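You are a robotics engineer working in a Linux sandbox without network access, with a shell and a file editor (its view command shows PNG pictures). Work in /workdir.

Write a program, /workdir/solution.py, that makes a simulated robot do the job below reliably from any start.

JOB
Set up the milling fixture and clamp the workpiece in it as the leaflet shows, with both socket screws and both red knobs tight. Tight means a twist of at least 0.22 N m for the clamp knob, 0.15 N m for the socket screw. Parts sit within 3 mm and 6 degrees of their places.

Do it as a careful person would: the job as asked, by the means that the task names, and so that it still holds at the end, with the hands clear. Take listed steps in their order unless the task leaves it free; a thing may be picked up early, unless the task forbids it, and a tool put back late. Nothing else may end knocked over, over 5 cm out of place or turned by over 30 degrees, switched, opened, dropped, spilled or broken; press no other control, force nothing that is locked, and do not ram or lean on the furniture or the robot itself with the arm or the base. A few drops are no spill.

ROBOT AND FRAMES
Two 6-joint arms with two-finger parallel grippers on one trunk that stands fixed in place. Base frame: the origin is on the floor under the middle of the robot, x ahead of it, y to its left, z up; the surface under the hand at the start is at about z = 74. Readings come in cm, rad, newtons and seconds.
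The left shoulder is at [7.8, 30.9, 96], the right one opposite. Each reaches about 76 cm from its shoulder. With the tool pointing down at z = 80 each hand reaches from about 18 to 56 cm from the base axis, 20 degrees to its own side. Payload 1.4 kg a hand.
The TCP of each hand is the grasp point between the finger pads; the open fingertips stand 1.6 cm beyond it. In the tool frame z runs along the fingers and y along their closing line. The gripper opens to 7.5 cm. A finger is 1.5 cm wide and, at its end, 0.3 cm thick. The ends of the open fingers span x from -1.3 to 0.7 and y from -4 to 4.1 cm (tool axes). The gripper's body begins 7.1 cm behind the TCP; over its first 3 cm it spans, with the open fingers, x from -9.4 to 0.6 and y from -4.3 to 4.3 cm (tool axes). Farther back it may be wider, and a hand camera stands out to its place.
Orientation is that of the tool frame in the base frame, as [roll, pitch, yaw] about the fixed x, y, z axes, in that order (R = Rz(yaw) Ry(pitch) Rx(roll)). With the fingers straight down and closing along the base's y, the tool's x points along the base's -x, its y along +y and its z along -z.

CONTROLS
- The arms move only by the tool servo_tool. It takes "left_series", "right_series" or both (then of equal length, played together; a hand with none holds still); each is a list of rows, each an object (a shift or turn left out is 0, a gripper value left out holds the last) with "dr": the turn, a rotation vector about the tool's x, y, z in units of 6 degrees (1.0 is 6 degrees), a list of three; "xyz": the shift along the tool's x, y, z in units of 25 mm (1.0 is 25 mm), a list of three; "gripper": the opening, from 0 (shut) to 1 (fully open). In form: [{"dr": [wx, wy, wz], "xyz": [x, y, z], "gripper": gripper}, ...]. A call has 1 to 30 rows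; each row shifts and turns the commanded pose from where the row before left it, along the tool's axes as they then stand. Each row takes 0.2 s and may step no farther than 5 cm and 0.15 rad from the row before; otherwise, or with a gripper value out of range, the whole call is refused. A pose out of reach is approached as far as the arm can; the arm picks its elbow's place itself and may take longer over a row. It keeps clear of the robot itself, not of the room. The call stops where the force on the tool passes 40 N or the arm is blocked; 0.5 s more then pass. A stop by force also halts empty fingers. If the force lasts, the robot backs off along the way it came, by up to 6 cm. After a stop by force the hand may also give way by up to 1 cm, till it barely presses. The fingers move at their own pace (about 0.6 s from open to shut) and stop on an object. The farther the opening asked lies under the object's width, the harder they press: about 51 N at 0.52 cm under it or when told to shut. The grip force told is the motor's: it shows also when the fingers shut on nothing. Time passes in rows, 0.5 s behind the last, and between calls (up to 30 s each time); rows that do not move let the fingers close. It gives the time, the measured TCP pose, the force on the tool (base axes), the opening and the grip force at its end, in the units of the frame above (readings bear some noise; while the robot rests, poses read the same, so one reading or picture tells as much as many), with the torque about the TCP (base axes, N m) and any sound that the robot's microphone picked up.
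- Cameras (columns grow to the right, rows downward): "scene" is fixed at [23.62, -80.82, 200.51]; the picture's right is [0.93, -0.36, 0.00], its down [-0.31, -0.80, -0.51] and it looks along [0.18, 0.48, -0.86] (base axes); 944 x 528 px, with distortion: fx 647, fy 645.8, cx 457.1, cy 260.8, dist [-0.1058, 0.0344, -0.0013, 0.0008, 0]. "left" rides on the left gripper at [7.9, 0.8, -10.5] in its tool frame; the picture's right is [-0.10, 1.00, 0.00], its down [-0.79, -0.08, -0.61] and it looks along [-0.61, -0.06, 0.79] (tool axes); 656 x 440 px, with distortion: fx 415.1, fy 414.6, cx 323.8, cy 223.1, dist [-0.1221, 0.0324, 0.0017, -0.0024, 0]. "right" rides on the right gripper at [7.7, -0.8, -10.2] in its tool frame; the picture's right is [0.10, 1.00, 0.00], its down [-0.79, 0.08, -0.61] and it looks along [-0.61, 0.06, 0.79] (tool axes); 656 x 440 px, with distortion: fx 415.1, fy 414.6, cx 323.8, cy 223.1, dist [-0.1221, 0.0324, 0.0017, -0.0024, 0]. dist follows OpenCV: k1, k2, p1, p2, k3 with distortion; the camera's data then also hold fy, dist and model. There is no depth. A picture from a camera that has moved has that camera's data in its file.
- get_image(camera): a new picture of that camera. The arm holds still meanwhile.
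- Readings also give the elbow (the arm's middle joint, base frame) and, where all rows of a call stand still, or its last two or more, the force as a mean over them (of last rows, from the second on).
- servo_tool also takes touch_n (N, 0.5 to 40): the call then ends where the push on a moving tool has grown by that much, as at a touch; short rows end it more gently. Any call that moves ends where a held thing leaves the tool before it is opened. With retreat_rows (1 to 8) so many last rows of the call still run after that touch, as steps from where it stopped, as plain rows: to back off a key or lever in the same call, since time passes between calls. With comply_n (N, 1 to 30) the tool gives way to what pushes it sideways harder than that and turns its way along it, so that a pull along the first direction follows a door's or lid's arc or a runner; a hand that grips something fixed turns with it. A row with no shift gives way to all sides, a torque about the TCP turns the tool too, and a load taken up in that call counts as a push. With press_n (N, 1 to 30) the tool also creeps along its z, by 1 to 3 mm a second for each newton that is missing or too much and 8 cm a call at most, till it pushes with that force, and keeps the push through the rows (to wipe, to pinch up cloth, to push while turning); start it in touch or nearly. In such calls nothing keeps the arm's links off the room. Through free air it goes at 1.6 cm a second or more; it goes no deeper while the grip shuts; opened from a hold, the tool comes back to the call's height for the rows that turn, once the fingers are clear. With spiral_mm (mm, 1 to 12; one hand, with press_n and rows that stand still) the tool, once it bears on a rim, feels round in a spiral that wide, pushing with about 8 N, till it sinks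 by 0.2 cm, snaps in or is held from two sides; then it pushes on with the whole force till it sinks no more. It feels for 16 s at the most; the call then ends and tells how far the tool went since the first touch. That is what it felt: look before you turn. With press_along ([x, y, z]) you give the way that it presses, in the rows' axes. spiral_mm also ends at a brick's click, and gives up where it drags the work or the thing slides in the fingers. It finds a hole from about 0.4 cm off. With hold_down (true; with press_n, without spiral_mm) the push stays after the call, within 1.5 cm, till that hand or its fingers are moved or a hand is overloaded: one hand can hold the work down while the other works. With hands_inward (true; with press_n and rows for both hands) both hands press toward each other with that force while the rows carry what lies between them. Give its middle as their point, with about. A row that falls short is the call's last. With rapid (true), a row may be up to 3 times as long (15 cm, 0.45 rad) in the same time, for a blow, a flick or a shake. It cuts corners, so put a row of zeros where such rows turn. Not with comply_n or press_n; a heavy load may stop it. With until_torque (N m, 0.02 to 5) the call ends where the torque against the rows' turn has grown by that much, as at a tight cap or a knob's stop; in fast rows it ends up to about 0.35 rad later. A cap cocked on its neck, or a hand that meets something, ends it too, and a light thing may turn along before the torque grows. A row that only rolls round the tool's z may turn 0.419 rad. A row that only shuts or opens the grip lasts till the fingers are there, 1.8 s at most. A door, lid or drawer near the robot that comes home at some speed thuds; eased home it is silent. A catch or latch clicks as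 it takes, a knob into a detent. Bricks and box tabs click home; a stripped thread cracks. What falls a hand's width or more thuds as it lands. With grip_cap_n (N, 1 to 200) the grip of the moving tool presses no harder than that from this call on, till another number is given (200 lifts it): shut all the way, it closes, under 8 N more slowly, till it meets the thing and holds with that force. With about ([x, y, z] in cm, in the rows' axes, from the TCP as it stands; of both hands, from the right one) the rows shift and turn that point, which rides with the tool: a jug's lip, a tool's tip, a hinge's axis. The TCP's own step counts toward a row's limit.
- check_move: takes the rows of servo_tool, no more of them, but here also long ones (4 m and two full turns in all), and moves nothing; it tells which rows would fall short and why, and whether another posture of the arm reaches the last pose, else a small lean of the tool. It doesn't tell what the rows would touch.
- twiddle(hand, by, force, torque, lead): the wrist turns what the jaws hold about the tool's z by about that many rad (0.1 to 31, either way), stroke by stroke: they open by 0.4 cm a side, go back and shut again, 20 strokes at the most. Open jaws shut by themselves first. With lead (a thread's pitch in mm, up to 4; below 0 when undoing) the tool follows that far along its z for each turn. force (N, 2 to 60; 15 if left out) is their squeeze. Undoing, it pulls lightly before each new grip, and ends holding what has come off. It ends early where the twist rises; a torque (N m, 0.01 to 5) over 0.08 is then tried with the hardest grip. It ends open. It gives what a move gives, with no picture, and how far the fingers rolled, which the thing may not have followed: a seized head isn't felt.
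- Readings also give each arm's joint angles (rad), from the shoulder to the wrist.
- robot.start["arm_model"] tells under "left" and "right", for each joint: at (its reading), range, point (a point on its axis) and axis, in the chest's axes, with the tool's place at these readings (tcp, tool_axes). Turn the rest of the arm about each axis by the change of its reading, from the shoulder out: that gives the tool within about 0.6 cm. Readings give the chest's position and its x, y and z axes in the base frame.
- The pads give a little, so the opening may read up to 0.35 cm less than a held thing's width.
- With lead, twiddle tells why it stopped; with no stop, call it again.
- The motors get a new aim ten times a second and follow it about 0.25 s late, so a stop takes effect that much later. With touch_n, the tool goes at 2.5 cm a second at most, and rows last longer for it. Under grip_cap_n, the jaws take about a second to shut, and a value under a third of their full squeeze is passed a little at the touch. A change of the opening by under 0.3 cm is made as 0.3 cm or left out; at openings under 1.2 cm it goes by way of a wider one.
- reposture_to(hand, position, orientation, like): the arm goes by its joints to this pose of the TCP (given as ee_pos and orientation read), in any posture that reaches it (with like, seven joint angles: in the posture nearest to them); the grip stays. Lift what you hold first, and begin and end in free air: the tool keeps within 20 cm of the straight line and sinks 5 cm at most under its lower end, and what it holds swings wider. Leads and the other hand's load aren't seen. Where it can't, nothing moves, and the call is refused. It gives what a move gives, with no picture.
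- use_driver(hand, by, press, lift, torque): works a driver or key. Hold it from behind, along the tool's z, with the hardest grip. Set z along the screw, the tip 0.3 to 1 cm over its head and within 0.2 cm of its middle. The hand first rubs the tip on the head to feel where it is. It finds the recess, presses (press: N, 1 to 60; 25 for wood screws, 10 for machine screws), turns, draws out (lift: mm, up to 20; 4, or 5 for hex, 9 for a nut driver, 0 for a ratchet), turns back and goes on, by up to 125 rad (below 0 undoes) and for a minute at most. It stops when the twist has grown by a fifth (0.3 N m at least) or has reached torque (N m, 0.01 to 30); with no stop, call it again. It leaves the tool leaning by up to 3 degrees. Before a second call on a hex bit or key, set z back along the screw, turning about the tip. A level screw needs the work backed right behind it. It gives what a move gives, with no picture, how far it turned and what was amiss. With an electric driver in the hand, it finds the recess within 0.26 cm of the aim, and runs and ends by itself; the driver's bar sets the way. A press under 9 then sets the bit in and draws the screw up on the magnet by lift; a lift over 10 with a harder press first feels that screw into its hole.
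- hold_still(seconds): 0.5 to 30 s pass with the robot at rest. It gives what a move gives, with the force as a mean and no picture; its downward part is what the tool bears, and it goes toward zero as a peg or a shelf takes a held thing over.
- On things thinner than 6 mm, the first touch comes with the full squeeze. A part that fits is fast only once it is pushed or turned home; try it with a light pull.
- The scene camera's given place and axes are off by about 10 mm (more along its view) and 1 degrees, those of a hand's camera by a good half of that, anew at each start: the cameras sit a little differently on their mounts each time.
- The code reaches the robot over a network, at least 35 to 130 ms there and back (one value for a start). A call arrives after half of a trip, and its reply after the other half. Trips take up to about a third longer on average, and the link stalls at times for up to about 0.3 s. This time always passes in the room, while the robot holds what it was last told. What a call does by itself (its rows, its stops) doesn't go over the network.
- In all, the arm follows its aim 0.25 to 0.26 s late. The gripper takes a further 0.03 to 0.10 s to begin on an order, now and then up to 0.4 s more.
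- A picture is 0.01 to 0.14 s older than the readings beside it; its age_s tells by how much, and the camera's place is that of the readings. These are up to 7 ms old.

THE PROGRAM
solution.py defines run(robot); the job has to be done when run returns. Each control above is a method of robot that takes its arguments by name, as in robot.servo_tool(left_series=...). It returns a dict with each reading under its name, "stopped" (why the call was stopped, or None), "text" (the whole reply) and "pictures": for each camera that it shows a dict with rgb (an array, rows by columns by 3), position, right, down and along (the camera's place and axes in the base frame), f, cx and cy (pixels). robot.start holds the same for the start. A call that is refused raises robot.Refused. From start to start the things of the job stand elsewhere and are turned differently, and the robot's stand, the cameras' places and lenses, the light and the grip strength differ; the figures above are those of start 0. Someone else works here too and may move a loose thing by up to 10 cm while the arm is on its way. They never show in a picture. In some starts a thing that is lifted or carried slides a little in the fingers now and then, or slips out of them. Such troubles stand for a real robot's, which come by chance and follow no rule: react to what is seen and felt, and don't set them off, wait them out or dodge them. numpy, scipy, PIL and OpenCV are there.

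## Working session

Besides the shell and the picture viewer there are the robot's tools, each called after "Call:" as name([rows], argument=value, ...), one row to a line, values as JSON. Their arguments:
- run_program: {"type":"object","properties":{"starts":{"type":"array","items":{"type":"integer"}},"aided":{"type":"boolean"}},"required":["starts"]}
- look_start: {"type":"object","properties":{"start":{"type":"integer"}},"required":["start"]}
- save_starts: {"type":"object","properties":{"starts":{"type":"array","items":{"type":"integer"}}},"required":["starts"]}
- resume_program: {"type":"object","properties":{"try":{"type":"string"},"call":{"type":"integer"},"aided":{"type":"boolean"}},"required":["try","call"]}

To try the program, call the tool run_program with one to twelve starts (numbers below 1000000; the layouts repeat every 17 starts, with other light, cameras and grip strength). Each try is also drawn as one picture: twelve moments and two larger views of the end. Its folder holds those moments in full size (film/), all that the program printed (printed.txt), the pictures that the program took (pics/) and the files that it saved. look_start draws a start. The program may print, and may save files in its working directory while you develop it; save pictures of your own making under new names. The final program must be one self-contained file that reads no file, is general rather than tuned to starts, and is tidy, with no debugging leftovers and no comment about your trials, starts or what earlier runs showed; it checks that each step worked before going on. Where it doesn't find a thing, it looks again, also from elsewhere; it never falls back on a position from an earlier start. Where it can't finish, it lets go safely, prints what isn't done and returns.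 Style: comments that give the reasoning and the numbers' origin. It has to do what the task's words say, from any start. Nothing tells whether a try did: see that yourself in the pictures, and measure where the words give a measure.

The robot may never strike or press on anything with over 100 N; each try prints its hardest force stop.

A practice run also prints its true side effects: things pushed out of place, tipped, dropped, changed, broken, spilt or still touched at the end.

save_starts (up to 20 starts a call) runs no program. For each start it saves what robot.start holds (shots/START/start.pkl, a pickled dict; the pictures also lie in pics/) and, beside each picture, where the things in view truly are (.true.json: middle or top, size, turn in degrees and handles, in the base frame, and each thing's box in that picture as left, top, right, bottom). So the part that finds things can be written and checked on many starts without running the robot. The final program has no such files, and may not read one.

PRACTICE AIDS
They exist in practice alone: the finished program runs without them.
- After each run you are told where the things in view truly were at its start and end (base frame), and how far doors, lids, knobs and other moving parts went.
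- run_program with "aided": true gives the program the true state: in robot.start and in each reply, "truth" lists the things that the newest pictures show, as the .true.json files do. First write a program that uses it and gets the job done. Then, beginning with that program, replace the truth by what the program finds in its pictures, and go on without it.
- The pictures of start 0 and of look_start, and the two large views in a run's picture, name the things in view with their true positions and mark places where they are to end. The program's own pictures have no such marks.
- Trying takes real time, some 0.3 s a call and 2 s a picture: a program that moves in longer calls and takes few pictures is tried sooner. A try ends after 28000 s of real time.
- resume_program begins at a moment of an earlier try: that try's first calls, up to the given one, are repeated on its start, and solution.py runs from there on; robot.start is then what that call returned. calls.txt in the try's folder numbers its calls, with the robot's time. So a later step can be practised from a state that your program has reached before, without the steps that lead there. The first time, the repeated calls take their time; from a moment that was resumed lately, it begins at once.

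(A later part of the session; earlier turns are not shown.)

```bash
cd /workdir && cat dev/src/55_fit.py dev/src/72_grips.py
```

```text
# --------------------------------------------------------------------------- fitting a shape to pictures

def shown_edges(picture, thing, others=()):
    """The thing's edges that a picture should show: points, pixels, normals and lengths (px)."""
    camera = picture.camera
    edges = thing.shape.outline(apply(inv(thing.T), [camera[:3, 3]])[0])
    X, seen = apply(thing.T, edges[:, :3]), inv(camera) @ thing.T
    at = picture.pixels(apply(seen, edges[:, :3]))
    step = picture.pixels(apply(seen, edges[:, :3] + edges[:, 3:6])) - at
    shown = sample(picture.open, at, cv2.INTER_NEAREST) > 0
    for other in others:
        shown &= ~other.hides(camera[:3, 3], X)
    return X[shown], at[shown], unit(step[shown])[:, ::-1] * [-1, 1], norm(step[shown])


def in_front(picture, thing, others):
    """Those of the other things that may hide some of a thing."""
    sight = np.linspace(thing.middle, picture.camera[:3, 3], 25)
    return [other for other in others if other is not thing and other.distance(sight).min() < thing.shape.radius + .5]


def hidden(picture, z, things):
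    """The pixels at which one of the things stands before the height z."""
    mask = picture.covered(things) > 0
    X = picture.on_level(np.argwhere(mask)[:, ::-1], z)
    mask[mask] = np.any([thing.hides(picture.camera[:3, 3], X) for thing in things], 0)
    return mask


def edge_field(image, table):
    """Two layers: the edges' doubled direction, at full length where they are clear."""
    dx, dy = (cv2.Sobel(image, cv2.CV_32F, *order, scale=1 / 8) for order in ((1, 0), (0, 1)))
    xx, yy, xy = (dx * dx).sum(2), (dy * dy).sum(2), (dx * dy).sum(2)
    return (np.dstack([xx - yy, 2 * xy]) / (xx + yy + (.045 * table.mean()) ** 2)[..., None]).astype(np.float32)


def doubled(normals):
    return np.stack([normals[..., 0] ** 2 - normals[..., 1] ** 2, 2 * normals[..., 0] * normals[..., 1]], -1)


def features(patch, colour):
    """Three layers: the edge field and the colour's mask."""
    table = patch.view.arm.table
    inner = cv2.erode(patch.open.view(np.uint8), np.ones((3, 3), np.uint8))
    # Shadows pass for black too, so that colour counts the more the darker it is.
    worth = np.clip(1.6 - 3.5 * (patch.image / table).mean(2), 0, 1) if colour == "black" else 1.
    layers = np.dstack([edge_field(cv2.GaussianBlur(patch.image, (0, 0), .7), table),
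                        np.where(coloured(patch.image, table, colour), worth, -1)])
    return (layers * inner[..., None]).astype(np.float32)


def likeness(patch, layers, thing, reach, others, clear):
    """How well the picture fits the thing (1 at best), for each shift of up to `reach` pixels."""
    _, at, normals, length = shown_edges(patch, thing, others)
    template = np.zeros_like(layers)
    column, row = np.round(at).astype(int).T
    np.add.at(template[..., :2], (row, column), doubled(normals) * length[:, None] * .5 / (length.sum() + 10))
    seen = inv(patch.camera) @ thing.T
    own = patch.paint([apply(seen, piece.points) for piece in thing.shape.pieces if piece.colour == thing.shape.colour])
    whole = patch.covered([thing])
    around = cv2.dilate(own, np.ones((7, 7), np.uint8)) > cv2.dilate(own, np.ones((3, 3), np.uint8))
    inside = own > patch.paint([apply(seen, [x, y, thing.shape.height] + r * circle(12)) for x, y, r in thing.shape.holes])
    for mask, sign in ((inside & clear, 1), (around & clear & (whole == 0), -1)):
        template[..., 2] += mask * (sign * .25 / (mask.sum() + 5))
    return cv2.matchTemplate(layers, np.ascontiguousarray(template[reach:-reach, reach:-reach]), cv2.TM_CCORR)


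def best_match(views, shape, poses, reach, others=(), plane=np.eye(3), slop=.25):
    """Which of the poses, shifted by up to `reach` cm in a plane, fits the views best.

    The poses lie near one another. The views may disagree by `slop` cm. Gives the score and the thing.
    """
    step = shape.radius / 16
    things = [Thing(shape, T) for T in poses]
    frame = pose(np.mean([thing.middle for thing in things], 0), plane)
    pixels, spread = int(reach / step) + 1, np.ones((2 * int(slop / step + .5) + 1,) * 2, np.uint8)
    scores = 0
    for view in views:
        steepness = max(unit(view.camera[:3, 3] - frame[:3, 3]) @ plane[:, 2], .5)
        patch = Patch(view, frame, reach + 1.3 * shape.radius / steepness, step)
        layers, hiding = features(patch, shape.colour), in_front(view, things[0], others)
        clear = ~hidden(patch, apply(poses[0], shape.points)[:, 2].max() - .4, hiding)
        maps = [likeness(patch, layers, thing, pixels, hiding, clear) for thing in things]
        scores = scores + np.array([.9 * cv2.dilate(m, spread) + .1 * cv2.GaussianBlur(m, (0, 0), 2) for m in maps])
    which, row, column = np.unravel_index(scores.argmax(), scores.shape)
    return scores.max() / len(views), Thing(shape, shifted(poses[which], plane @ [column - pixels, pixels - row, 0] * step))


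def facing(view, place):
    """Axes whose z points from a place to the camera."""
    z = unit(view.camera[:3, 3] - place)
    x = unit(np.cross(z, view.camera[:3, 1]))
    return np.c_[x, np.cross(z, x), z]


def fit_edges(picture, thing, freedom, reaches, others=()):
    """Move a thing until its edges lie on those in a picture.

    The columns of `freedom` (6 x n) are the nudges about its middle that it is likely to need.
    Gives the share of its edges that agree.
    """
    start, pivot, amounts = thing.T, thing.middle, np.zeros(freedom.shape[1])
    camera = picture.camera
    for reach in reaches:
        X, at, normals, length = shown_edges(picture, thing, others)
        if len(X) < 8:
            return 0
        offset, height = find_edges(picture.image, at, normals, np.zeros((len(X), 3)), reach)
        weight = np.minimum(length / 6, 1) * np.clip(height / 10 - .4, 0, 1) / (1 + (offset * 2 / reach) ** 2) ** 2 * 9 / reach ** 2
        J = edge_rows(picture, camera, X, normals, thing.middle) @ freedom
        amounts = amounts + np.linalg.solve(J.T * weight @ J + np.eye(len(amounts)), J.T @ (weight * offset) - amounts)
        nudge = freedom @ amounts
        thing.T = shifted(about(pivot, rot(nudge[3:])) @ start, nudge[:3])
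    return length @ ((abs(offset) < .9) & (height > 7)) / length.sum()


def refine(view, thing, freedom, others=()):
    """Fit a thing that `best_match` has placed; gives the share of its edges that agree."""
    coarse = max(thing.shape.radius / 8 * view.focal[0] / norm(view.camera[:3, 3] - thing.middle), 5)
    return fit_edges(view, thing, freedom, np.r_[np.geomspace(coarse, 2, 10).round(), 2, 2], in_front(view, thing, others))


def register(view, marks, others, near):
    """Mend a close view's pose on the plate and on `marks`, things whose places are exact.

    Edges count the more the closer they are to the point `near`. Tells whether it worked.
    """
    camera = view.camera
    eye = camera[:3, 3]
    edges = [(PLATE_EDGES, None)]
    for mark in marks:
        own = mark.shape.outline(apply(inv(mark.T), [eye])[0])
        edges.append((np.c_[apply(mark.T, own[:, :3]), unit(own[:, 3:6]) @ mark.T[:3, :3].T, 0 * own[:, :3]], mark))
    edges = np.vstack([own[~np.any([other.hides(eye, own[:, :3] + slack) for other in (*marks, *others)
                                    if other is not mark for slack in .12 * circle(4)], axis=0)] for own, mark in edges])
    edges = edges[view.shows(edges[:, :3]) & (edges[:, 2] > -.05)]
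    # First the shift across the line of sight is searched for, as the calibration may be 5 mm off here.
    X, steps = apply(inv(camera), edges[:, :3]), np.arange(-.6, .61, .04)
    normals = unit(view.project(edges[:, :3] + .01 * edges[:, 3:6]) - view.pixels(X))[:, ::-1] * [-1, 1]
    shifts = corners(steps, steps, [0]) @ (camera[:3, :3].T @ facing(view, near)).T
    field = cv2.GaussianBlur(edge_field(view.image, view.arm.table) * view.open[..., None], (0, 0), 1)
    weight = 1 / (1 + (norm(edges[:, :3] - near) / 8) ** 2)
    score = (sample(field, view.pixels(X - shifts[:, None])) * doubled(normals)).sum(2) @ weight
    shift = shifts[(score * (1 - .3 * norm(shifts) ** 2)).argmax()]
    camera, information, good, share = fit_camera(view, camera @ pose(shift), edges, (4, 4, 3, 3, 2, 2), .12)
    if good > 25 and share > .3:
        view.mend = camera @ inv(view.camera) @ view.mend
        view.arm.shift = near - apply(inv(view.mend), [near])[0]
    return good, share


ON_TABLE = np.diag([.6, .6, .15, .02, .02, .12])        # how far a resting thing's fit may yet move


def recognise(view, thing, reach, heights, others):
    """The best fits of a thing: about as it is thought to lie, and in each way that it can lie within `reach` cm.

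    Gives (quality, thing) pairs, best first; the quality is the mean of the match and of the
    share of edges that agree.
    """
    shape, plane, fits = thing.shape, facing(view, thing.middle), []
    searches = [([thing.T], .5)] + [([shape.resting(R, level(thing.middle[:2], z)) for R in shape.attitudes(rests=[rest])], reach)
                                    for rest, z in itertools.product(shape.rests, heights)]
    for poses, reach in searches:
        score, seen = best_match([view], shape, poses, reach, others, plane, 0)
        # It was shifted across the line of sight; along that line it gets back to its height.
        sight = seen.middle - view.camera[:3, 3]
        seen.T = shifted(seen.T, sight * np.clip((poses[0][2, 3] - seen.T[2, 3]) / min(sight[2], -1), -.3, .3))
        if score > .2:
            turns = rad([-10, -5, 0, 5, 10] if shape.folds or abs(seen.T[2, 2]) < .9 else [0])
            score, seen = best_match([view], shape, [about(seen.middle, R) @ seen.T for R in turn(2, turns)], .3, others, plane, 0)
            score += refine(view, seen, ON_TABLE, others)
        fits.append((score / 2 - .04 * (shape is not SCREW and seen.T[2, 2] < .9), seen))     # most things stand
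    return sorted(fits, key=lambda fit: -fit[0])


def fit_in_hand(view, shape, grasp, others=()):
    """Where a part sits between the fingers; the pads leave it only their own plane to move in.

    Gives the share of its edges that agree, and its pose in the tool frame.
    """
    tool = view.tool
    x, y, z = tool[:3, :3].T
    pivot = tool[:3, 3] + z
    across = np.cross(y, unit(pivot - view.camera[:3, 3]))
    field = cv2.GaussianBlur(edge_field(view.image, view.arm.table) * view.open[..., None], (0, 0), 1)
    freedom = np.zeros((6, 5))
    freedom[:3, :3], freedom[3:, 3], freedom[3:, 4] = np.c_[.15 * x, .03 * y, .15 * z], .05 * y, .005 * z
    steps, fits = np.arange(-.8, .81, .04), []
    for angle in rad(np.arange(-30, 31, 5)):
        thing = Thing(shape, about(pivot, rot(y * angle)) @ tool @ grasp)
        X, _, normals, length = shown_edges(view, thing, others)
        found = (sample(field, view.project(X + steps[:, None, None] * across)) * doubled(normals)).sum(2)
        score = found @ length / (length.sum() + 10) * (1 - .4 * abs(steps))
        thing.T = shifted(thing.T, steps[score.argmax()] * across)
        fits.append((score.max() * (1 - .5 * abs(angle)), angle, thing))
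    rated = []
    for _, angle, thing in sorted(fits, key=lambda fit: -fit[0] - (abs(fit[1]) < .01))[:4]:
        share = fit_edges(view, thing, freedom, (5, 4, 4, 3, 3, 2, 2, 2), others)
        change = gap(thing.T, tool @ grasp)
        rated.append((share - .3 * norm(change[3:]) - .05 * norm(change[:3]), share, inv(tool) @ thing.T))
    return max(rated, key=lambda fit: fit[0])[1:]


# --------------------------------------------------------------------------- ways to hold a part

class Grips:
    """Ways to pinch a shape across one width: tool poses in the shape's frame, and their costs.

    The pads close along the y axis of `frame` and touch the shape within the ranges `x` and
    `z` there. The wider the touch is spread, the better the grip resists twisting.
    """

    def __init__(self, shape, width, x, z, frame=np.eye(4), grams=0, extra=0):
        self.shape, self.width = shape, width
        touch = corners(np.linspace(*x, int((x[1] - x[0]) / .2) + 1), [0], np.linspace(*z, 13))
        anchors = corners(np.linspace(*x, int((x[1] - x[0]) / 1.6) // 2 * 2 + 3)[1:-1], [0], [max(np.mean(z), z[1] - .8)])
        steepest = 180 if len(shape.rests) > 1 and shape.folds in (0, 6) else 66
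        R = turn(1, rad(np.arange(-steepest, min(steepest + 1, 180), 6.))) @ DOWN
        if shape.folds == 1 or width == shape.height:       # no twin has the camera on the other side
            R = np.concatenate([R, turn(2, np.pi) @ R])
        # The anchor lies on the finger's last 1.3 cm.
        spots = corners((-.5, -.25, 0, .25, .5) if x[1] - x[0] < 1 else (-.4, 0, .4), [0], (1.45, 1.3, 1.1, .9, .6, .3))
        poses = (pose(anchors[:, None, None], R[:, None]) @ pose(-spots)).reshape(-1, 4, 4)
        on = apply(inv(poses), touch)
        inside = np.min([1.6 - on[..., 2], on[..., 2] + 1, FINGER_EDGE - on[..., 0], (on[..., 0] - on[..., 2] + 2.3) * .7], 0)
        weight = np.clip(inside / .3, 0, 1) + 1e-6
        middle = weight @ touch / weight.sum(1)[:, None]
        spread = np.sqrt((weight * norm(touch - middle[:, None]) ** 2).sum(1) / weight.sum(1))
        hanging = abs(middle[:, 0])
        cost = extra + (.5 + (.03 + grams / 1500) * hanging) / (spread + .05) + 1 - np.minimum(weight.sum(1) / 12, 1)
        good = (spread > .09) & (weight.sum(1) > 3)
        self.poses, self.costs = frame @ poses[good], cost[good]


ASKEW = .45                 # rad by which the pads may meet a round part askew; shutting, they square it up
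ACROSS = turn(2, np.pi / 2)
ALL_GRIPS = [*(Grips(shape, 1.6, (0, 0), (1.2, 2.4)) for shape in (BUTTON, PIN, BALL)),
             Grips(POST, 1.6, (0, 0), (1.2, 4.2)), Grips(PIN, 1, (0, 0), (2.4, 3.4), extra=2),
             Grips(SCREW, 1.3, (0, 0), (2.2, 3)), Grips(WASHER, 2.2, (0, 0), (0, .8)),
             Grips(KNOB, 3.2, (-.8, .8), (1.2, 2.2)), Grips(STRAP, 2.4, (-4.1, 3.1), (0, 1.2)),
             Grips(BLOCK, 2.4, (-3, 3), (0, 1.6)), Grips(BLOCK, 6, (-1.2, 1.2), (0, 1.6), pose(R=ACROSS)),
             Grips(WORKPIECE, 5.6, (-5.6, 5.6), (0, 1.8), grams=280),
             # What lies across the arm's way can be taken by its two ends.
             *(Grips(shape, shape.height, (-.2, .2), (-.25, .25), pose(shape.middle, shape.rests[1].T @ ACROSS), extra=1)
               for shape in (SCREW, BUTTON, PIN, POST, BALL))]
GRIPS = {shape: [grips for grips in ALL_GRIPS if grips.shape is shape] for shape in EXPECTED}


def twins(shape, T):
    """The poses that look like T. For a round thing that lies, the two with its y axis level."""
    if shape.folds or abs(T[2, 2]) > .9:
        count = shape.folds or 24
        return T @ pose(R=turn(2, np.arange(count) * 2 * np.pi / count))
    return T @ pose(R=turn(2, np.arctan2(T[2, 1], T[2, 0]) + np.array([0, np.pi])))


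def cramp(arm, tools, balls, things):
    """The cost of too little room. The fingertips may come close to what lies flat under them."""
    X, radii = arm_balls(arm, arm.angles(tools), balls)
    tips = np.r_[balls[:, 2] > .9, np.zeros(len(radii) - len(balls), bool)]
    body = clearance(X[:, ~tips], radii[~tips], things, TABLE, 1.)
    under = clearance(X[:, tips], radii[tips], things, TABLE, .4)
    beside = clearance(X[:, tips] + .3 * EZ, radii[tips], things, TABLE, .7)
    room = np.minimum(body + .15, beside + .3)
    return np.where((np.minimum(body, under) > .04) & (beside > .12), 1.5 * (1 / np.maximum(room, .1) - 1) + .05 / np.maximum(under, .04), np.inf)


def stances(arm, grips, T, gape, things, rises):
    """For each grip, the least cost of holding the part at T, and the twin of T that has it.

    The hand must have room there and `rises` over it, with the fingers up to `gape` wider
    than the part. The cost is infinite where it hasn't, and grows near limits and obstacles.
    Without `things` only the table counts, which is much quicker.
    """
    copies = twins(grips.shape, T)
    tools = copies[:, None] @ grips.poses
    balls = hand_balls(min(grips.width + gape, FULL_OPENING), grips.width)
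    upward = tools[:1 if abs(T[2, 2]) > .999 else None, :, 2]
    low = (upward[..., :3] @ balls[:, :3].T - balls[:, 3]).min(-1) + upward[..., 3] - TABLE
    cost = np.full(tools.shape[:2], np.inf)
    twin, grip = np.nonzero((abs(tools[..., 2, 1]) < ASKEW + .01) & (low > .04))
    slack = np.min([arm.slack(arm.angles(shifted(tools[twin, grip], rise * EZ))) for rise in rises], 0)
    cost[twin, grip] = np.where(slack > .04, .12 / np.maximum(slack, .04), np.inf)
    for failed in arm.failures:
        cost += 1.5 * (norm((tools - failed)[..., :3, :].reshape(*cost.shape, 12) * np.tile([1, 1, 1, .1], 3)) < .45)
    # From less than 28 degrees above, the camera tells distances poorly.
    cost += (np.maximum(.47 - tools[..., 2, :3] @ unit(arm.eye[:3, 3] - 1.3 * EZ), 0) / .2) ** 2
    if things is None:
        cost += .05 / np.clip(low, .04, .4)
        return cost.min(0), copies[cost.argmin(0)]
    # Clearance takes the longest to work out: each grip's twins are tried best first, till one has room.
    best, chosen, every = np.full(cost.shape[1], np.inf), np.zeros(cost.shape[1], int), np.arange(cost.shape[1])
    for twin in cost.argsort(0):
        grip = np.nonzero(cost[twin, every] < best - .5)[0]
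        if len(grip):
            twin = twin[grip]
            total = cost[twin, grip] + np.max([cramp(arm, shifted(tools[twin, grip], rise * EZ), balls, things)
                                               for rise in rises], 0)
            better = total < best[grip]
            best[grip[better]], chosen[grip[better]] = total[better], twin[better]
    return best, copies[chosen]


class Seat(Thing):
    """A part's place. Coming down, the part meets its guide at the height `entry` and is let go
    at `release`. A threaded one then rests at `start`, and is screwed down from there."""

    def __init__(self, shape, place, z, entry, start=None, release=None, yaw=0):
        super().__init__(shape, pose(level(place, z), turn(2, rad(yaw))))
        self.entry, self.start = entry, start or z
        self.release = release or self.start
        # What is set down is pressed a little; what falls the last bit may be held that much too low.
        self.aim, self.lowest = (release, release - .4) if release else (self.start - .35, self.start)
        self.part, self.caught, self.turns = None, False, 0.

    def at(self, z):
        return shifted(self.T, EZ * (z - self.T[2, 3]))


def leaflet_steps():
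    """The places, in the leaflet's order.

    The collars stand 1.2 cm high and carry the workpiece (1.8 cm), on which the straps
    (1.2 cm) and then the washers (0.8 cm) lie.
    """
    pegs = lambda shape, holes: [Seat(shape, hole, -1.2, 0) for hole in holes]
    return [[Seat(BLOCK, TAPPED_HOLES.mean(0), 0, 0, yaw=90)],
            [Seat(SCREW, hole, -.6, 1.6, start=-.1) for hole in TAPPED_HOLES],
            pegs(PIN, PIN_HOLES) + pegs(BUTTON, BUTTON_HOLES),
            pegs(BALL, BALL_HOLES) + pegs(POST, POST_HOLES),
            [Seat(WORKPIECE, (0, 0), 1.2, 2.7, yaw=90)],
            [Seat(STRAP, stud, 3, STUD_RIM, yaw=-90 * np.sign(stud[1])) for stud in STUDS],
            [Seat(WASHER, stud, 4.2, STUD_RIM, release=4.7) for stud in STUDS],
            [Seat(KNOB, stud, 5, STUD_RIM, start=5.72) for stud in STUDS]]
```

```bash
cd /workdir && cat dev/src/78_moves.py
```

```text
# --------------------------------------------------------------------------- planning a part's way to its seat

TAKE_GAPE, LEAVE_GAPE = 1.4, .7     # how much wider than the part the fingers are, coming and going
RELAY_COST = 6.


def hover(shape, T):
    """How far over its grip the hand looks at a part: with the fingertips well over its top."""
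    return max(3.5, np.ptp(apply(T, shape.points)[:, 2]) + 1.2)


def toll(shape, T):
    """The cost of putting a part down: on a narrow foot it is easily knocked over."""
    return RELAY_COST + (T[..., 2, 2] > .9) * (3 * (shape.pieces[0].half[0] < .6) + 5 * (shape is SCREW))


def reach(arm, places):
    return norm((places - apply(arm.stand, [arm.chain.base]))[..., :2])


class Move:
    """An arm brings a thing from the pose `start` to `end`, which may be a seat's.

    `grip` is the tool's pose in the thing's frame, `width` the thing's between the fingers.
    """

    def __init__(self, thing, start, arm, grip, width, end, seat=None):
        self.thing, self.start, self.end, self.seat = thing, start, end, seat
        self.arm, self.grip, self.width = arm, grip, width


class Slide(Move):
    """A fingertip slides a thing by a `stroke` over the table, its aim `press` cm too low."""

    def __init__(self, thing, arm, tool, opening, end, stroke, press):
        super().__init__(thing, thing.T, arm, inv(thing.T) @ tool, opening, end)
        self.stroke, self.press = stroke, press


class Stop:
    """A pose in which a part may be taken or left, with the cost of each arm's grips there."""

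    def __init__(self, cell, shape, T, thing=None, seat=None):
        self.cell, self.shape, self.T, self.thing, self.seat = cell, shape, T, thing, seat
        self.own = np.concatenate([grips.costs for _ in cell.arms for grips in GRIPS[shape]])
        self.rate(bool(thing or seat))

    def rate(self, exactly, without=()):
        gape, rises = TAKE_GAPE, np.array([0, .7, 1]) * hover(self.shape, self.T)
        if self.seat:
            gape, rises = LEAVE_GAPE, np.linspace(0, self.seat.entry - self.T[2, 3] + 1, 3)
        rated = [stances(arm, grips, self.T, gape, self.cell.obstacles(arm, (self.thing, *without)) if exactly else None, rises)
                 for arm in self.cell.arms for grips in GRIPS[self.shape]]
        self.costs, self.twins = map(np.concatenate, zip(*rated))
        self.exact = exactly

    def move(self, index, end=None, seat=None):
        """The move that starts here with one of the grips."""
        start = self.twins[index]
        for arm, grips in itertools.product(self.cell.arms, GRIPS[self.shape]):
            if index < len(grips.poses):
                return Move(self.thing, start, arm, grips.poses[index], grips.width, end, seat)
            index -= len(grips.poses)


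def sources(cell, things, worst):
    """The stops at which things can be taken at a cost under `worst`; failing that, askew."""
    def usable(stops):
        for stop in stops:
            stop.costs[stop.costs > worst] = np.inf
        return [stop for stop in stops if np.isfinite(stop.costs).any()]

    return (usable([Stop(cell, thing.shape, thing.T, thing) for thing in things])
            or usable([Stop(cell, thing.shape, about(thing.middle, rot(ASKEW * axis)) @ thing.T, thing)
                       for thing in things if not thing.shape.folds and thing.shape is not WASHER
                       for axis in (circle(12) if abs(thing.T[2, 2]) > .9 else (.7 * EZ, -.7 * EZ))]))


def table_spots(cell, shape, step, without=()):
    """Places on the table that have room for a shape, and how much (up to 5 cm)."""
    spots = corners(np.arange(-16, 18, step), np.arange(-50, 51, step), [TABLE])
    room = np.min([thing.distance(spots + .5 * EZ) for thing in cell.obstacles(cell.arms[0], without)], 0) - shape.radius
    return spots[room > 1], np.minimum(room[room > 1], 5)


def awkwardness(arm, places):
    """At about 39 cm from its shoulder a hand can lean the most ways."""
    return .25 * np.maximum(abs(reach(arm, places) - 39), 3)


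def relay_spots(cell, shape):
    """Roomy places on the table: one handy for each arm, and two for both."""
    spots, room = table_spots(cell, shape, 1.)
    awkward, chosen = [awkwardness(arm, spots) for arm in cell.arms], []
    for bother in (*awkward, np.maximum(*awkward), np.maximum(*awkward)):
        chosen.append(spots[(room - bother).argmax()])
        room[norm(spots - chosen[-1]) < 5] = -np.inf
    return chosen


def plan(cell, seat, starts):
    """The first move of the cheapest way from one of the stops to a seat, or None.

    Where no single grip suits both ends, the part is put down in between, up to three times:
    for the other arm, or to be turned. Those stops are rated roughly until a plan uses them.
    """
    shape = seat.shape
    goal, relays = Stop(cell, shape, seat.at(seat.lowest), starts[0].thing, seat), []
    if min((start.costs + goal.own + goal.costs).min() for start in starts) > RELAY_COST + 7:
        relays = [Stop(cell, shape, shape.resting(R, spot)) for spot in relay_spots(cell, shape) for R in shape.attitudes(15)]
    stops = [goal] + relays
    tolls = np.array([0] + [toll(shape, stop.T) for stop in relays])
    while True:
        costs = np.array([stop.costs for stop in stops])
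        onward, after = np.r_[0, np.full(len(relays), np.inf)], np.zeros(len(stops), int)
        for _ in range(4):
            leave = costs + (tolls + onward)[:, None]       # the cost from leaving it there with each grip
            where, rest = leave.argmin(0), leave.min(0) + goal.own
            grip = (costs + rest).argmin(1)
            onward[1:], after[1:] = (costs + rest).min(1)[1:], where[grip][1:]
        start = min(starts, key=lambda start: (start.costs + rest).min())
        index = (start.costs + rest).argmin()
        if np.isinf(start.costs[index] + rest[index]):
            return None
        chain = [where[index]]
        while chain[-1] and len(chain) < 5:
            chain.append(after[chain[-1]])
        rough = [stops[k] for k in chain if not stops[k].exact]
        if not rough:
            DEV['plan'] = f'cost {start.costs[index] + rest[index]:.1f} r{len(chain) - 1}'
            return start.move(index, stops[chain[0]].twins[index], stops[chain[0]].seat)
        for stop in rough:
            stop.rate(True, [start.thing])


def landings(cell, move, grasp):
    """Poses on the table in which a move's part can be left, held as it is; the best first, with their costs."""
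    arm, shape = move.arm, move.thing.shape
    spots, room = table_spots(cell, shape, 3., [move.thing])
    lying = np.concatenate([twins(shape, shape.resting(R, np.zeros(3))) for R in shape.attitudes(15)])
    ends = shifted(lying, spots[:, None])
    tools = ends @ inv(grasp)
    slack = np.minimum(*(arm.slack(arm.angles(shifted(tools, rise * EZ))) for rise in (0, hover(shape, lying[0]))))
    cost = ((np.min([awkwardness(either, spots) for either in cell.arms], 0) - room)[:, None] + toll(shape, lying)
            + np.where((slack > .04) & (tools[..., 2, 2] < -.3), .12 / np.maximum(slack, .04), np.inf))
    best = cost.ravel().argsort()[:min(np.isfinite(cost).sum(), 1500)]
    if not len(best):
        return []
    ends, tools = ends.reshape(-1, 4, 4)[best], tools.reshape(-1, 4, 4)[best]
    balls, things = hand_balls(min(move.width + TAKE_GAPE, FULL_OPENING), move.width), cell.obstacles(arm, [move.thing])
    cost = cost.ravel()[best] + np.maximum(*(cramp(arm, shifted(tools, rise * EZ), balls, things) for rise in (.2, 2.5)))
    return [(cost[k], ends[k]) for k in cost.argsort() if np.isfinite(cost[k])]


def fetch(cell, starts):
    """A move that only brings a part to a handier place on the table, or None."""
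    options = []
    for start in starts:
        costs = start.costs + start.own
        for index in costs.argsort()[:min(np.isfinite(costs).sum(), 40):8]:
            move = start.move(index)
            for cost, move.end in landings(cell, move, inv(move.grip))[:1]:
                options.append((cost + costs[index], move))
    DEV['plan'] = 'fetch'
    return min(options, key=lambda option: option[0], default=(0, None))[1]


def remoteness(cell, shape, T, things):
    """A rating of how hard a part is to get at, which also holds where it can't be gripped.

    It counts how far out the wrist has to be, with the hand leaning up to 50 degrees, and
    how deep other things stand in the cone that the leaning hand fills.
    """
    tools = np.concatenate([(twins(shape, T)[:, None] @ grips.poses[::7]).reshape(-1, 4, 4) for grips in GRIPS[shape]])
    wrists = apply(tools[(tools[:, 2, 2] < -.64) & (abs(tools[:, 2, 1]) < .1)], [[0, 0, -20]])
    far, arm = min(((reach(arm, wrists).min(), arm) for arm in cell.arms), key=lambda x: x[0])
    back, lengths = unit(level(apply(arm.stand, [arm.chain.base])[0, :2] - T[:2, 3])), np.arange(4, 17, 2)
    cone = T[:3, 3] + np.outer(lengths, unit(back + EZ))
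    return .4 * max(far, 38) - clearance(cone[None], .5 * lengths, things, -np.inf, 0)[0]


def dragged(thing, point, way, facing=None):
    """A thing's poses, cm by cm, while a point of it is taken straight along `way`.

    The table's friction acts near its rim, so it swings round like a trailer. On a side
    with the inward normal `facing`, a finger slips once its push slants by 35 degrees.
    """
    poses = [thing.T]
    for travelled in range(14):
        lever = level((point + travelled * way - apply(poses[-1], [thing.shape.middle])[0])[:2])
        swing = np.cross(lever, way)[2] / ((.8 * thing.shape.radius) ** 2 + lever @ lever)
        if facing is not None:
            if unit(way - swing * np.cross(EZ, lever)) @ facing < .82:
                break
            facing = turn(2, swing) @ facing
        poses.append(shifted(about(point + travelled * way, turn(2, swing)) @ poses[-1], way))
    return poses


def shoves(thing):
    """Ways to slide a thing: price, spots for the fingertips, direction, pressure (cm) and the thing's poses.

    Pushing from behind is the surest. What is too far for that is hooked by its largest hole; so far
    out, the arm presses with only 1 to 2 N for each cm that its aim lies too low.
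    """
    shape, points = thing.shape, apply(thing.T, thing.shape.points)
    sides = ConvexHull(points[:, :2]).equations
    for way in circle(24):
        for x, y, radius in shape.holes[:1] if shape in FLAT else ():
            point = apply(thing.T, [[x, y, shape.height]]) + max(radius - .8, 0) * way
            yield 3, point, way, 5 if shape is WORKPIECE else 2.2, dragged(thing, point[0], way)
        across = np.cross(EZ, way)
        for share in (-.6, 0, .6) if shape.radius > 3 else (0,):
            start = level(thing.middle[:2], TABLE) + share * ((points - thing.middle) @ across).max() * across
            slopes = np.minimum(sides[:, :2] @ way[:2], -1e-9)
            depths = np.where(slopes < -1e-6, -sides @ [*start[:2], 1] / slopes, -np.inf)
            point, facing = start + depths.max() * way, -level(sides[depths.argmax(), :2])
            yield 0, point - np.outer([1, 1.7, 2.5], way), way, 0, dragged(thing, point, way, facing if shape.radius > 3 else None)


def sliding_grip(cell, arm, opening, thing, spots, end):
    """The cost, first pose and stroke of the hand whose lower fingertip goes best from one of the spots to `end`."""
    outward = thing.middle - apply(arm.stand, [arm.chain.base])[0]
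    R = attitude(*corners(np.arctan2(outward[1], outward[0]) + rad(np.arange(-48, 49, 12)),
                          rad(np.r_[0:30:10, 30:66:4]), rad(np.arange(-120, 121, 15))).T)
    tools, strokes = pose(spots[:, None] - lowest_corner(R, opening), R).reshape(-1, 4, 4), np.repeat(end - spots, len(R), 0)
    stages = [shifted(tools, .2 * EZ + step) for step in (0, hover(thing.shape, thing.T) * EZ, strokes / 2, strokes)]
    slack = np.min([arm.slack(arm.angles(stage)) for stage in stages], 0)
    cost = .5 * norm(strokes) - .5 * norm(strokes[0]) + 2 + 2 * tools[:, 2, 2] + np.where(slack > .02, .08 / np.maximum(slack, .02), np.inf)
    for k, stage in enumerate(stages):
        if (open := np.isfinite(cost)).any():
            cost[open] += cramp(arm, stage[open], hand_balls(opening), cell.obstacles(arm, [thing] * (k > 1))) / 2
    return cost.min(), tools[cost.argmin()], strokes[cost.argmin()]


def slide_plan(cell, thing):
    """A move that slides or turns a part on the table so that it is easier to take, or None."""
    shape, things, options = thing.shape, cell.obstacles(cell.arms[0], [thing]), []
    for price, spots, way, press, poses in shoves(thing):
        X = apply(np.array(poses), shape.skin[::3])
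        room = np.minimum(clearance(X, np.zeros(X.shape[1]), things, -np.inf, 4), (TABLE_HALF - abs(X[..., :2] - TABLE_MIDDLE)).min((1, 2)) - 5)
        free = np.cumprod(room >= np.minimum(room[0] + .15 * np.arange(len(room)) - .3, 1.2)).sum() - 1
        lengths = (8, 14) if press else (3, 6, 9, 14)        # a hook needs some way to take hold
        for length in {min(length, free) for length in lengths if free >= lengths[0]}:
            been = sum(norm(gap(poses[length], T) * [1, 1, 0, 8, 8, 8]) < 3 for T in cell.slid_from)
            rating = price + remoteness(cell, shape, poses[length], things) - .4 * room[length] + .05 * length + 3 * been
            options.append((rating, spots, spots[0] + (length + .5) * way, press, poses[length]))
    moves = []
    for rating, spots, end, press, T in sorted(options, key=lambda option: option[0]):
        if len(moves) > 25 or any(total < rating + 3 for total, _ in moves):
            break
        for arm in cell.arms:
            # An open finger reaches round a tall thing, beside the hand; a hook takes the shut ones.
            for opening in (0,) if press else (0, FULL_OPENING):
                cost, tool, stroke = sliding_grip(cell, arm, opening, thing, spots, end)
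                if np.isfinite(cost):
                    ease = min(Stop(cell, shape, T, thing).costs.min(), 10)
                    moves.append((rating + cost + ease + 2 * bool(opening), Slide(thing, arm, tool, opening, T, stroke, press)))
                    break
    DEV['plan'] = 'slide %.1f' % min([m[0] for m in moves], default=0)
    return min(moves, key=lambda option: option[0], default=(0, None))[1]
```

```bash
cd /workdir && cat dev/src/75_cell.py; grep -n "STUD" dev/src/*.py; sed -n 1,60p dev/src/30_view.py
```

```text
# --------------------------------------------------------------------------- the two arms at the table

FOLDED = -.1        # with the upper arm leaning farther back, the robot may find its own body in the way


class Cell:
    """The arms and what is known of their surroundings; moves them and takes pictures."""

    def __init__(self, robot):
        self.robot = robot
        self.random = np.random.default_rng(0)
        self.arms = [Arm(robot, side) for side in ("right", "left")]
        self.calibration = Calibration(self.arms)
        self.lens = {arm.side: View(arm, robot.start["pictures"][arm.side]) for arm in self.arms}
        self.plate = Thing(PLATE, pose())
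        self.studs = [Thing(STUD, pose(level(place))) for place in STUDS]
        self.things = [self.plate, *self.studs]
        self.ghosts, self.slid_from, self.surveyed = [], [], False
        self.working = None                 # the arm that is out over the table

    def other(self, arm):
        return self.arms[arm is self.arms[0]]

    def obstacles(self, arm, without=()):
        things = self.things if self.surveyed else [Thing(UNSEEN, arm.stand)]
        return [Thing(TRUNK, arm.stand)] + [thing for thing in things if thing not in without and thing is not arm.held]

    def body(self, arm):
        """An arm as an obstacle for the other one."""
        middles = np.linspace(*apply(arm.stand, arm.chain.joints(arm.q))[1:3], 4)
        pieces = [block("black", *zip(p - 5, p + 5)) for p in middles]
        return [Thing(Shape("arm", pieces), pose()), Thing(HAND, arm.tool())]

    def room(self, arm, q):
        """Clearance of the arm, with what it holds, at joint angles q (n x 6)."""
        balls = hand_balls(arm.opening)
        if arm.held:
            balls = np.vstack([balls, np.pad(apply(arm.grasp, arm.held.shape.skin), ((0, 0), (0, 1)))])
        return clearance(*arm_balls(arm, q, balls), self.obstacles(arm) + self.body(self.other(arm)))

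    def way(self, arm, goal):
        """Joint angles that lead to the goal: straight over the things or, failing that, by some detour."""
        room_at = functools.partial(self.room, arm)
        if (way := route(arm, arm.goal, goal, room_at)) is not None:
            return way
        for _ in range(40):
            via = arm.chain.raised((arm.goal + goal) / 2 + self.random.normal(0, .35, 6), 8.)
            if arm.slack(via) > .1 and via[1] > FOLDED and room_at(via[None])[0] > 2:
                legs = [route(arm, *ends, room_at) for ends in ((arm.goal, via), (via, goal))]
                if all(leg is not None for leg in legs):
                    return np.vstack(legs)
        raise NoWay("there is no free way for the arm")

    def travel(self, arm, goal):
        for _ in range(3):
            way = self.way(arm, goal)
            fading = np.exp(-norm(goal - arm.goal))     # what was learnt holds only near where it was
            arm.trim, arm.shift = arm.trim * fading, arm.shift * fading
            stopped = arm.follow(way)
            arm.resync()
            if not stopped:
                return
            LOG('TROUBLE travel stopped')
            arm.follow(arm.chain.raised(arm.goal, np.array([2., 4])))
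            arm.resync()
        raise NoWay("the arm is stopped on its way")

    def park(self, arm):
        """Put the hand beside the robot, where it is in nobody's way."""
        heading = 1.15 * arm.out
        place = arm.chain.base + 27 * np.array([np.cos(heading), np.sin(heading), 0]) + 4 * EZ
        self.travel(arm, arm.chain.angles(pose(place, attitude(heading, 0))))

    def go(self, arm, goal):
        """Travel, after the other arm has made room."""
        if self.working is not arm:
            if self.working:
                self.park(self.working)
            self.working = arm
        self.travel(arm, goal)

    def approach(self, arm, T):
        """Travel to just over a pose, since quick moves overshoot by a centimetre, and come down slowly."""
        self.go(arm, arm.chain.raised(arm.angles(T), 1.8))
        arm.slide(T)

    def viewpoints(self, arm, targets, distances, tilts, count=1500):
        """Random safe joint angles from which the camera faces one of the targets."""
        between = lambda low, high: self.random.uniform(low, high, count)
        target = targets[self.random.integers(len(targets), size=count)]
        outward = target - apply(arm.stand, [arm.chain.base])
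        R = attitude(np.arctan2(outward[:, 1], outward[:, 0]) + between(-.9, .9), between(*tilts), between(-1.3, 1.3))
        # The fingers cover the picture's lower half, so the target is put into the upper one.
        sight = unit(np.c_[between(-.25, .25), between(-.35, -.05), np.ones(count)]) * between(*distances)[:, None]
        sight = apply(arm.eye, sight)
        q = arm.angles(pose(target - (R @ sight[..., None])[..., 0], R))
        q = q[(arm.slack(q) > .1) & (q[:, 1] > FOLDED)]
        things = self.obstacles(arm)
        return q[clearance(*arm_balls(arm, q, hand_balls(arm.opening)), things, TABLE + 5) > 2] if len(q) else q

    def sees(self, arm, q, X):
        """Which points the camera would have in its picture, beside the fingers (n x m)."""
        lens = self.lens[arm.side]
        lens.opening = arm.opening
        return sample(lens.free(25), lens.pixels(apply(inv(arm.tool(q) @ arm.eye), X)), cv2.INTER_NEAREST) > 0

    def tour(self, arm, stops):
        """Take a picture at each of the joint angles, always going to the nearest next."""
        stops, views = list(stops), []
        while stops:
            with contextlib.suppress(NoWay):
                self.go(arm, stops.pop(int(np.argmin([abs(q - arm.goal).max() for q in stops]))))
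                views.append(arm.look())
        return views

    def overview(self, arm, spots, times, distances):
        """Pictures that show each of the spots several times, as far as the arm can see them."""
        spots = spots[norm(spots - apply(arm.stand, [arm.chain.base])) < 84]
        if not len(spots):
            return []
        q = self.viewpoints(arm, spots, distances, (-.6, .3), 4000)
        sight = (arm.tool(q) @ arm.eye)[:, None, :3, 3] - spots
        shown = self.sees(arm, q, spots) & (norm(sight) < distances[1] + 10) & (unit(sight)[..., 2] > .6)
        wanted, stops = np.full(len(spots), times), []
        while len(q) and (shown @ wanted).max() > min(5, len(spots) / 10):
            best = (shown @ wanted).argmax()
            stops.append(q[best])
            wanted = np.maximum(wanted - shown[best], 0)
            shown[abs(q - q[best]).max(1) < .25] = False
        return self.tour(arm, stops)

    def close_look(self, place, radius, elevation=1.4):
        """A picture of a place from nearby, from as nearly `elevation` rad over the horizon as can be."""
        X = place + np.vstack([radius * circle(8), [[0, 0, 0]]])
        options = []
        for arm in self.arms:
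            q = self.viewpoints(arm, place[None], (14, 22), (-.8, .7), 3000)
            q = q[self.sees(arm, q, X).all(1)] if len(q) else q
            if len(q):
                sight = (arm.tool(q) @ arm.eye)[:, :3, 3] - place
                cost = (3 * abs(np.arcsin(unit(sight)[:, 2]) - elevation) + .1 * norm(sight) + .3 * abs(q - arm.goal).max(1)
                        - .1 * self.sees(arm, q, level(HOLES[norm(level(HOLES) - place) < 12])).sum(1) + 2 * (arm is not self.working))
                for k in cost.argsort()[:12]:
                    hidden = np.any([thing.hides(place + sight[k], X) & (thing.distance(X) > .3) for thing in self.things], 0)
                    options.append((cost[k] + 3 * hidden.mean(), arm, q[k]))
        for _, arm, q in sorted(options, key=lambda option: option[0]):
            if views := self.tour(arm, [q]):
                return views[0]
        raise Trouble("a place can't be looked at")

    def learn_from(self, view):
        """Add a picture to the calibration, if the plate is found in it by its holes."""
        camera = match_holes(view)
        if camera is not None:
            camera, information, good, share = fit_camera(view, camera, PLATE_EDGES, (6, 6, 5, 4, 3, 3, 2, 2, 2), 1.8)
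            if good > 90 and share > .55:
                self.calibration.add(view, camera, information)
                return True
        return False

    def calibrate(self, arm, wanted=12):
        """Look at the plate from postures as different as can be."""
        edges = PLATE_EDGES[::4, :3]
        for _ in range(3):
            known = [arm.true(links) for links, _, _ in self.calibration.sights[arm.side]]
            missing = max(wanted - len(known), 8 - sum(q[1:4].sum() < 3.1 for q in known))
            if missing <= 0:
                return
            q = self.viewpoints(arm, level(HOLES[2:6]), (20, 38), (-.2, .8), 5000)
            q = q[self.sees(arm, q, edges).mean(1) > .7]
            stops = []
            for _ in range(missing):
                stops.append(q[norm(q[:, None] - np.array(known + stops + [arm.goal])).min(1).argmax()])
            for view in self.tour(arm, stops):
                self.learn_from(view)
            self.calibration.solve()
        if len(self.calibration.sights[arm.side]) < wanted // 2:
            raise Trouble("the plate can't be seen well enough")

    def get_bearings(self):
        """Take the overview and calibrate both arms; gives the overview's pictures."""
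        for arm in sorted(self.arms, key=lambda arm: -arm.out * arm.tool()[1, 3]):
            arm.grip(FULL_OPENING)
            self.park(arm)
        views = []
        for arm in self.arms:
            half = apply(arm.stand, corners(np.arange(22, 82, 3), arm.out * np.arange(-6, 72, 3), [74]))
            own = self.overview(arm, half, 2, (28, 46))
            self.calibration.tips[arm.side] = fingertip_pixels(own)
            if not sum(self.learn_from(view) for view in own) + len(views):
                raise Trouble("the plate isn't found")
            self.calibration.solve()
            self.calibrate(arm)
            arm.table = table_colour(own)
            views += own
        return views

    def search(self, middle, radius):
        """Look round a place for the things that are missing."""
        steps = np.arange(-radius, radius + 1, 2.5)
        spots = level(middle[:2], TABLE) + corners(steps, steps, [0])
        spots = spots[(norm(spots[:, :2] - middle[:2]) < radius + 1) & (abs(spots[:, :2] - TABLE_MIDDLE) < TABLE_HALF).all(1)]
        away = [norm(spots - apply(arm.stand, [arm.chain.base])) - 10 * (arm is self.working) for arm in self.arms]
        views = []
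        for arm, own in sorted(zip(self.arms, (away[0] <= away[1], away[0] > away[1])), key=lambda x: x[0] is not self.working):
            if own.any():
                arm.grip(FULL_OPENING)
                views += self.overview(arm, spots[own], 3, (20, 34))
        low, high = spots.min(0)[:2] - 2, spots.max(0)[:2] + 2
        self.things += survey(views, self.things, (low + high) / 2, (high - low) / 2, self.ghosts)
        KEEP('search', (self, views, (low + high) / 2, (high - low) / 2))


dev/src/40_shapes.py:9:STUDS = np.array([[0, 7.8], [0, -7.8]])
dev/src/40_shapes.py:13:STUD_TOP, STUD_RIM = 6.3, 6.1
dev/src/40_shapes.py:227:STUD = Shape("stud", [turned("steel", (.4, 0), (.4, STUD_RIM), (.3, STUD_TOP))])
dev/src/72_grips.py:129:            [Seat(STRAP, stud, 3, STUD_RIM, yaw=-90 * np.sign(stud[1])) for stud in STUDS],
dev/src/72_grips.py:130:            [Seat(WASHER, stud, 4.2, STUD_RIM, release=4.7) for stud in STUDS],
dev/src/72_grips.py:131:            [Seat(KNOB, stud, 5, STUD_RIM, start=5.72) for stud in STUDS]]
dev/src/75_cell.py:16:        self.studs = [Thing(STUD, pose(level(place))) for place in STUDS]
# --------------------------------------------------------------------------- pictures

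GAMMA = 2.2


def camera_pose(shot):
    axes = np.array([shot["right"], shot["down"], shot["along"]], float).T
    return pose(shot["position"], rot(rotvec(axes)))


class Picture:
    """A pinhole picture. It has `camera`, `focal`, `middle`, `size`, `image` and `open`."""

    def pixels(self, X):
        """Pixels of points in the camera's frame."""
        return X[..., :2] / np.maximum(X[..., 2:], .5) * self.focal + self.middle

    def project(self, X):
        return self.pixels(apply(inv(self.camera), X))

    def rays(self, pixels):
        """Directions in the camera's frame."""
        flat = (np.asarray(pixels, float) - self.middle) / self.focal
        return np.concatenate([flat, np.ones(flat.shape[:-1] + (1,))], -1)

    def on_level(self, pixels, z):
        """Where the pixels' rays meet the height z."""
        C = self.camera
        d = self.rays(pixels) @ C[:3, :3].T
        return C[:3, 3] + d * ((z - C[2, 3]) / np.minimum(d[..., 2:], -1e-3))

    def shows(self, X):
        return sample(self.open, self.project(X), cv2.INTER_NEAREST) > 0

    def paint(self, clouds, grow=0):
        """A mask of the outlines of convex point clouds, given in the camera's frame."""
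        mask = np.zeros(self.size[::-1], np.uint8)
        for X in clouds:
            if X[:, 2].max() > 1:
                hull = cv2.convexHull(np.round(self.pixels(X) * 8).astype(np.int32))
                cv2.fillConvexPoly(mask, hull, 1, shift=3)
                if grow:
                    cv2.polylines(mask, [hull], True, 1, 2 * grow + 1, shift=3)
        return mask

    def covered(self, things, grow=0):
        seen = inv(self.camera)
        return self.paint([apply(seen @ thing.T, piece.points) for thing in things for piece in thing.shape.pieces], grow)


class View(Picture):
    """A hand camera's picture, freed of distortion, with the arm's state at that time."""

    BORDER = np.array([36, 24])     # room for the corners, which the undistortion draws out

    def __init__(self, arm, shot):
        self.arm, self.links, self.opening = arm, arm.links(), arm.opening
        self.mend = pose(arm.shift)     # what the calibration misses here
        self.focal = np.array([shot["f"], shot["fy"]])
        self.middle = np.array([shot["cx"], shot["cy"]]) + self.BORDER
```

```bash
cd /workdir && cat dev/lg.sh; for r in 24 27 29 31; do echo == $r; grep -n -B3 -A1 "settle" runs/035_start$r/dev.txt | cut -c1-170; done
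```

```text
#!/bin/bash
# dev/lg.sh RUN [from-call] [to-call]
awk -v a=${2:-0} -v b=${3:-99999} '($1+0>=a && $1+0<=b)' /workdir/runs/$1/dev.txt | sed -E 's/array//g; s/np.float64//g; s/ +/ /g; s/\[ /[/g; s/([^0-9])0\./\1./g; s/ \]/]/g' | cut -c1-${W:-170}
== 24
227-1252   2101   probe [-0.46  0.68  0.03] [-0.8  1.8  3.6]
228-1253   2104   probe [-0.41  0.55  0.05] [-3.   1.4  6.4]
229-1257   2110   hand 0.71 [-0.01 -0.01  0.01] reg 115 0.54 [ 0.    0.12 -0.1 ] at [-0.54  0.99  0.37] ERR[-0.04 -0.11 -0.03] y-89 t0 #80
230:1273   2129 TROUBLE the hand doesn't settle over its aim
231-1278   2138   hand 0.75 [-0.01 -0.01 -0.27] reg 0 0.00 [ 0.    0.04 -0.04] at  ERR[ 0.15 -0.14 -0.08] y-105 t1 #81
== 27
129- 811   1394   hand 0.56 [-0.16 -0.27  9.88] reg 268 0.49 [-0.01 -0.06 -0.09] at [0.57 0.43 1.94] ERR[ 0.34 -0.08  1.32] y41 t9 #42
130- 827   1412   poise 15 [0.18 0.13] [-0.4  0.6 -0.2] 1.55
131- 829   1414   hand 0.72 [-0.06  0.08 -8.2 ] reg 249 0.49 [-0.05 -0.06 -0.12] at [0.79 0.48 1.42] ERR[-0.   -0.03  1.3 ] y41 t18 #43
132: 845   1433 TROUBLE the hand doesn't settle over its aim
133- 850   1442   hand 0.56 [ 0.01 -0.07  8.2 ] reg 0 0.00 [-0.03 -0.04 -0.08] at  ERR[0.26 0.24 1.43] y70 t10 #44
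--
191-1069   1806 take workpiece left cost 4.8 r0 w5.6 lean 36 q [0.53 0.53] off [ 0.21 -0.09 -0.09] ERR[ 0.03 -0.05 -0.09] y124 t0 #68
192-1075   1816   grip miss [ 0.05 -0.03  0.03] opening 5.58
193-1080   1827   hand 0.69 [-0.09  0.01  0.42] reg 176 0.45 [ 0.06  0.01 -0.02] at [-0.55  0.92  0.98] ERR[-0.03 -0.11  0.08] y90 t2 #69
194:1096   1846 TROUBLE the hand doesn't settle over its aim
195-1102   1859   hand 0.75 [ 0.02 -0.02 -0.  ] reg 0 0.00 [ 0.  0. -0.] at  ERR[-0.09 -0.06  0.04] y-105 t2 #70
== 29
292-1791   3032 take workpiece left cost 4.5 r0 w5.6 lean 35 q [0.51 0.41] off [ 0.05 -0.36 -0.24] ERR[-0.01 -0.17 -0.24] y126 t0 #102
293-1800   3045   grip miss [ 0.03 -0.03  0.03] opening 5.58
294-1805   3055   hand 0.68 [-0.11 -0.16 -1.19] reg 145 0.46 [-0.13 -0.06 -0.05] at [-0.86  0.44 -0.01] ERR[-0.02 -0.36 -0.11] y90 t2 #103
295:1821   3074 TROUBLE the hand doesn't settle over its aim
296-1826   3084   hand 0.75 [-0.15 -0.11 -3.  ] reg 0 0.00 [-0.03 -0.01 -0.01] at  ERR[ 0.02 -0.26  0.1 ] y120 t1 #104
== 31
42- 438    710   hand 0.68 [-0.11 -0.03 -1.97] reg 184 0.80 [-0.3  -0.02  0.32] at [1.83 0.96 3.64] ERR[ 0.11  0.51 -0.08] y-123 t20 #19
43- 450    725   poise 12 [0.06 0.05] [-0.  -0.   0.2] 1.75
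44- 452    727   hand 0.73 [-0.23 -0.02 -4.37] reg 173 0.75 [-0.2  -0.06  0.22] at [ 0.72 -0.06  1.36] ERR[ 0.05  0.42 -0.25] y-123 t20 #20
45: 468    746 TROUBLE the hand doesn't settle over its aim
46- 473    758   hand 1.00 [-0.03  0.03  0.17] reg 0 0.00 [-0.01 -0.    0.01] at  ERR[ 0.06  0.54 -0.46] y-12 t97 #21
```

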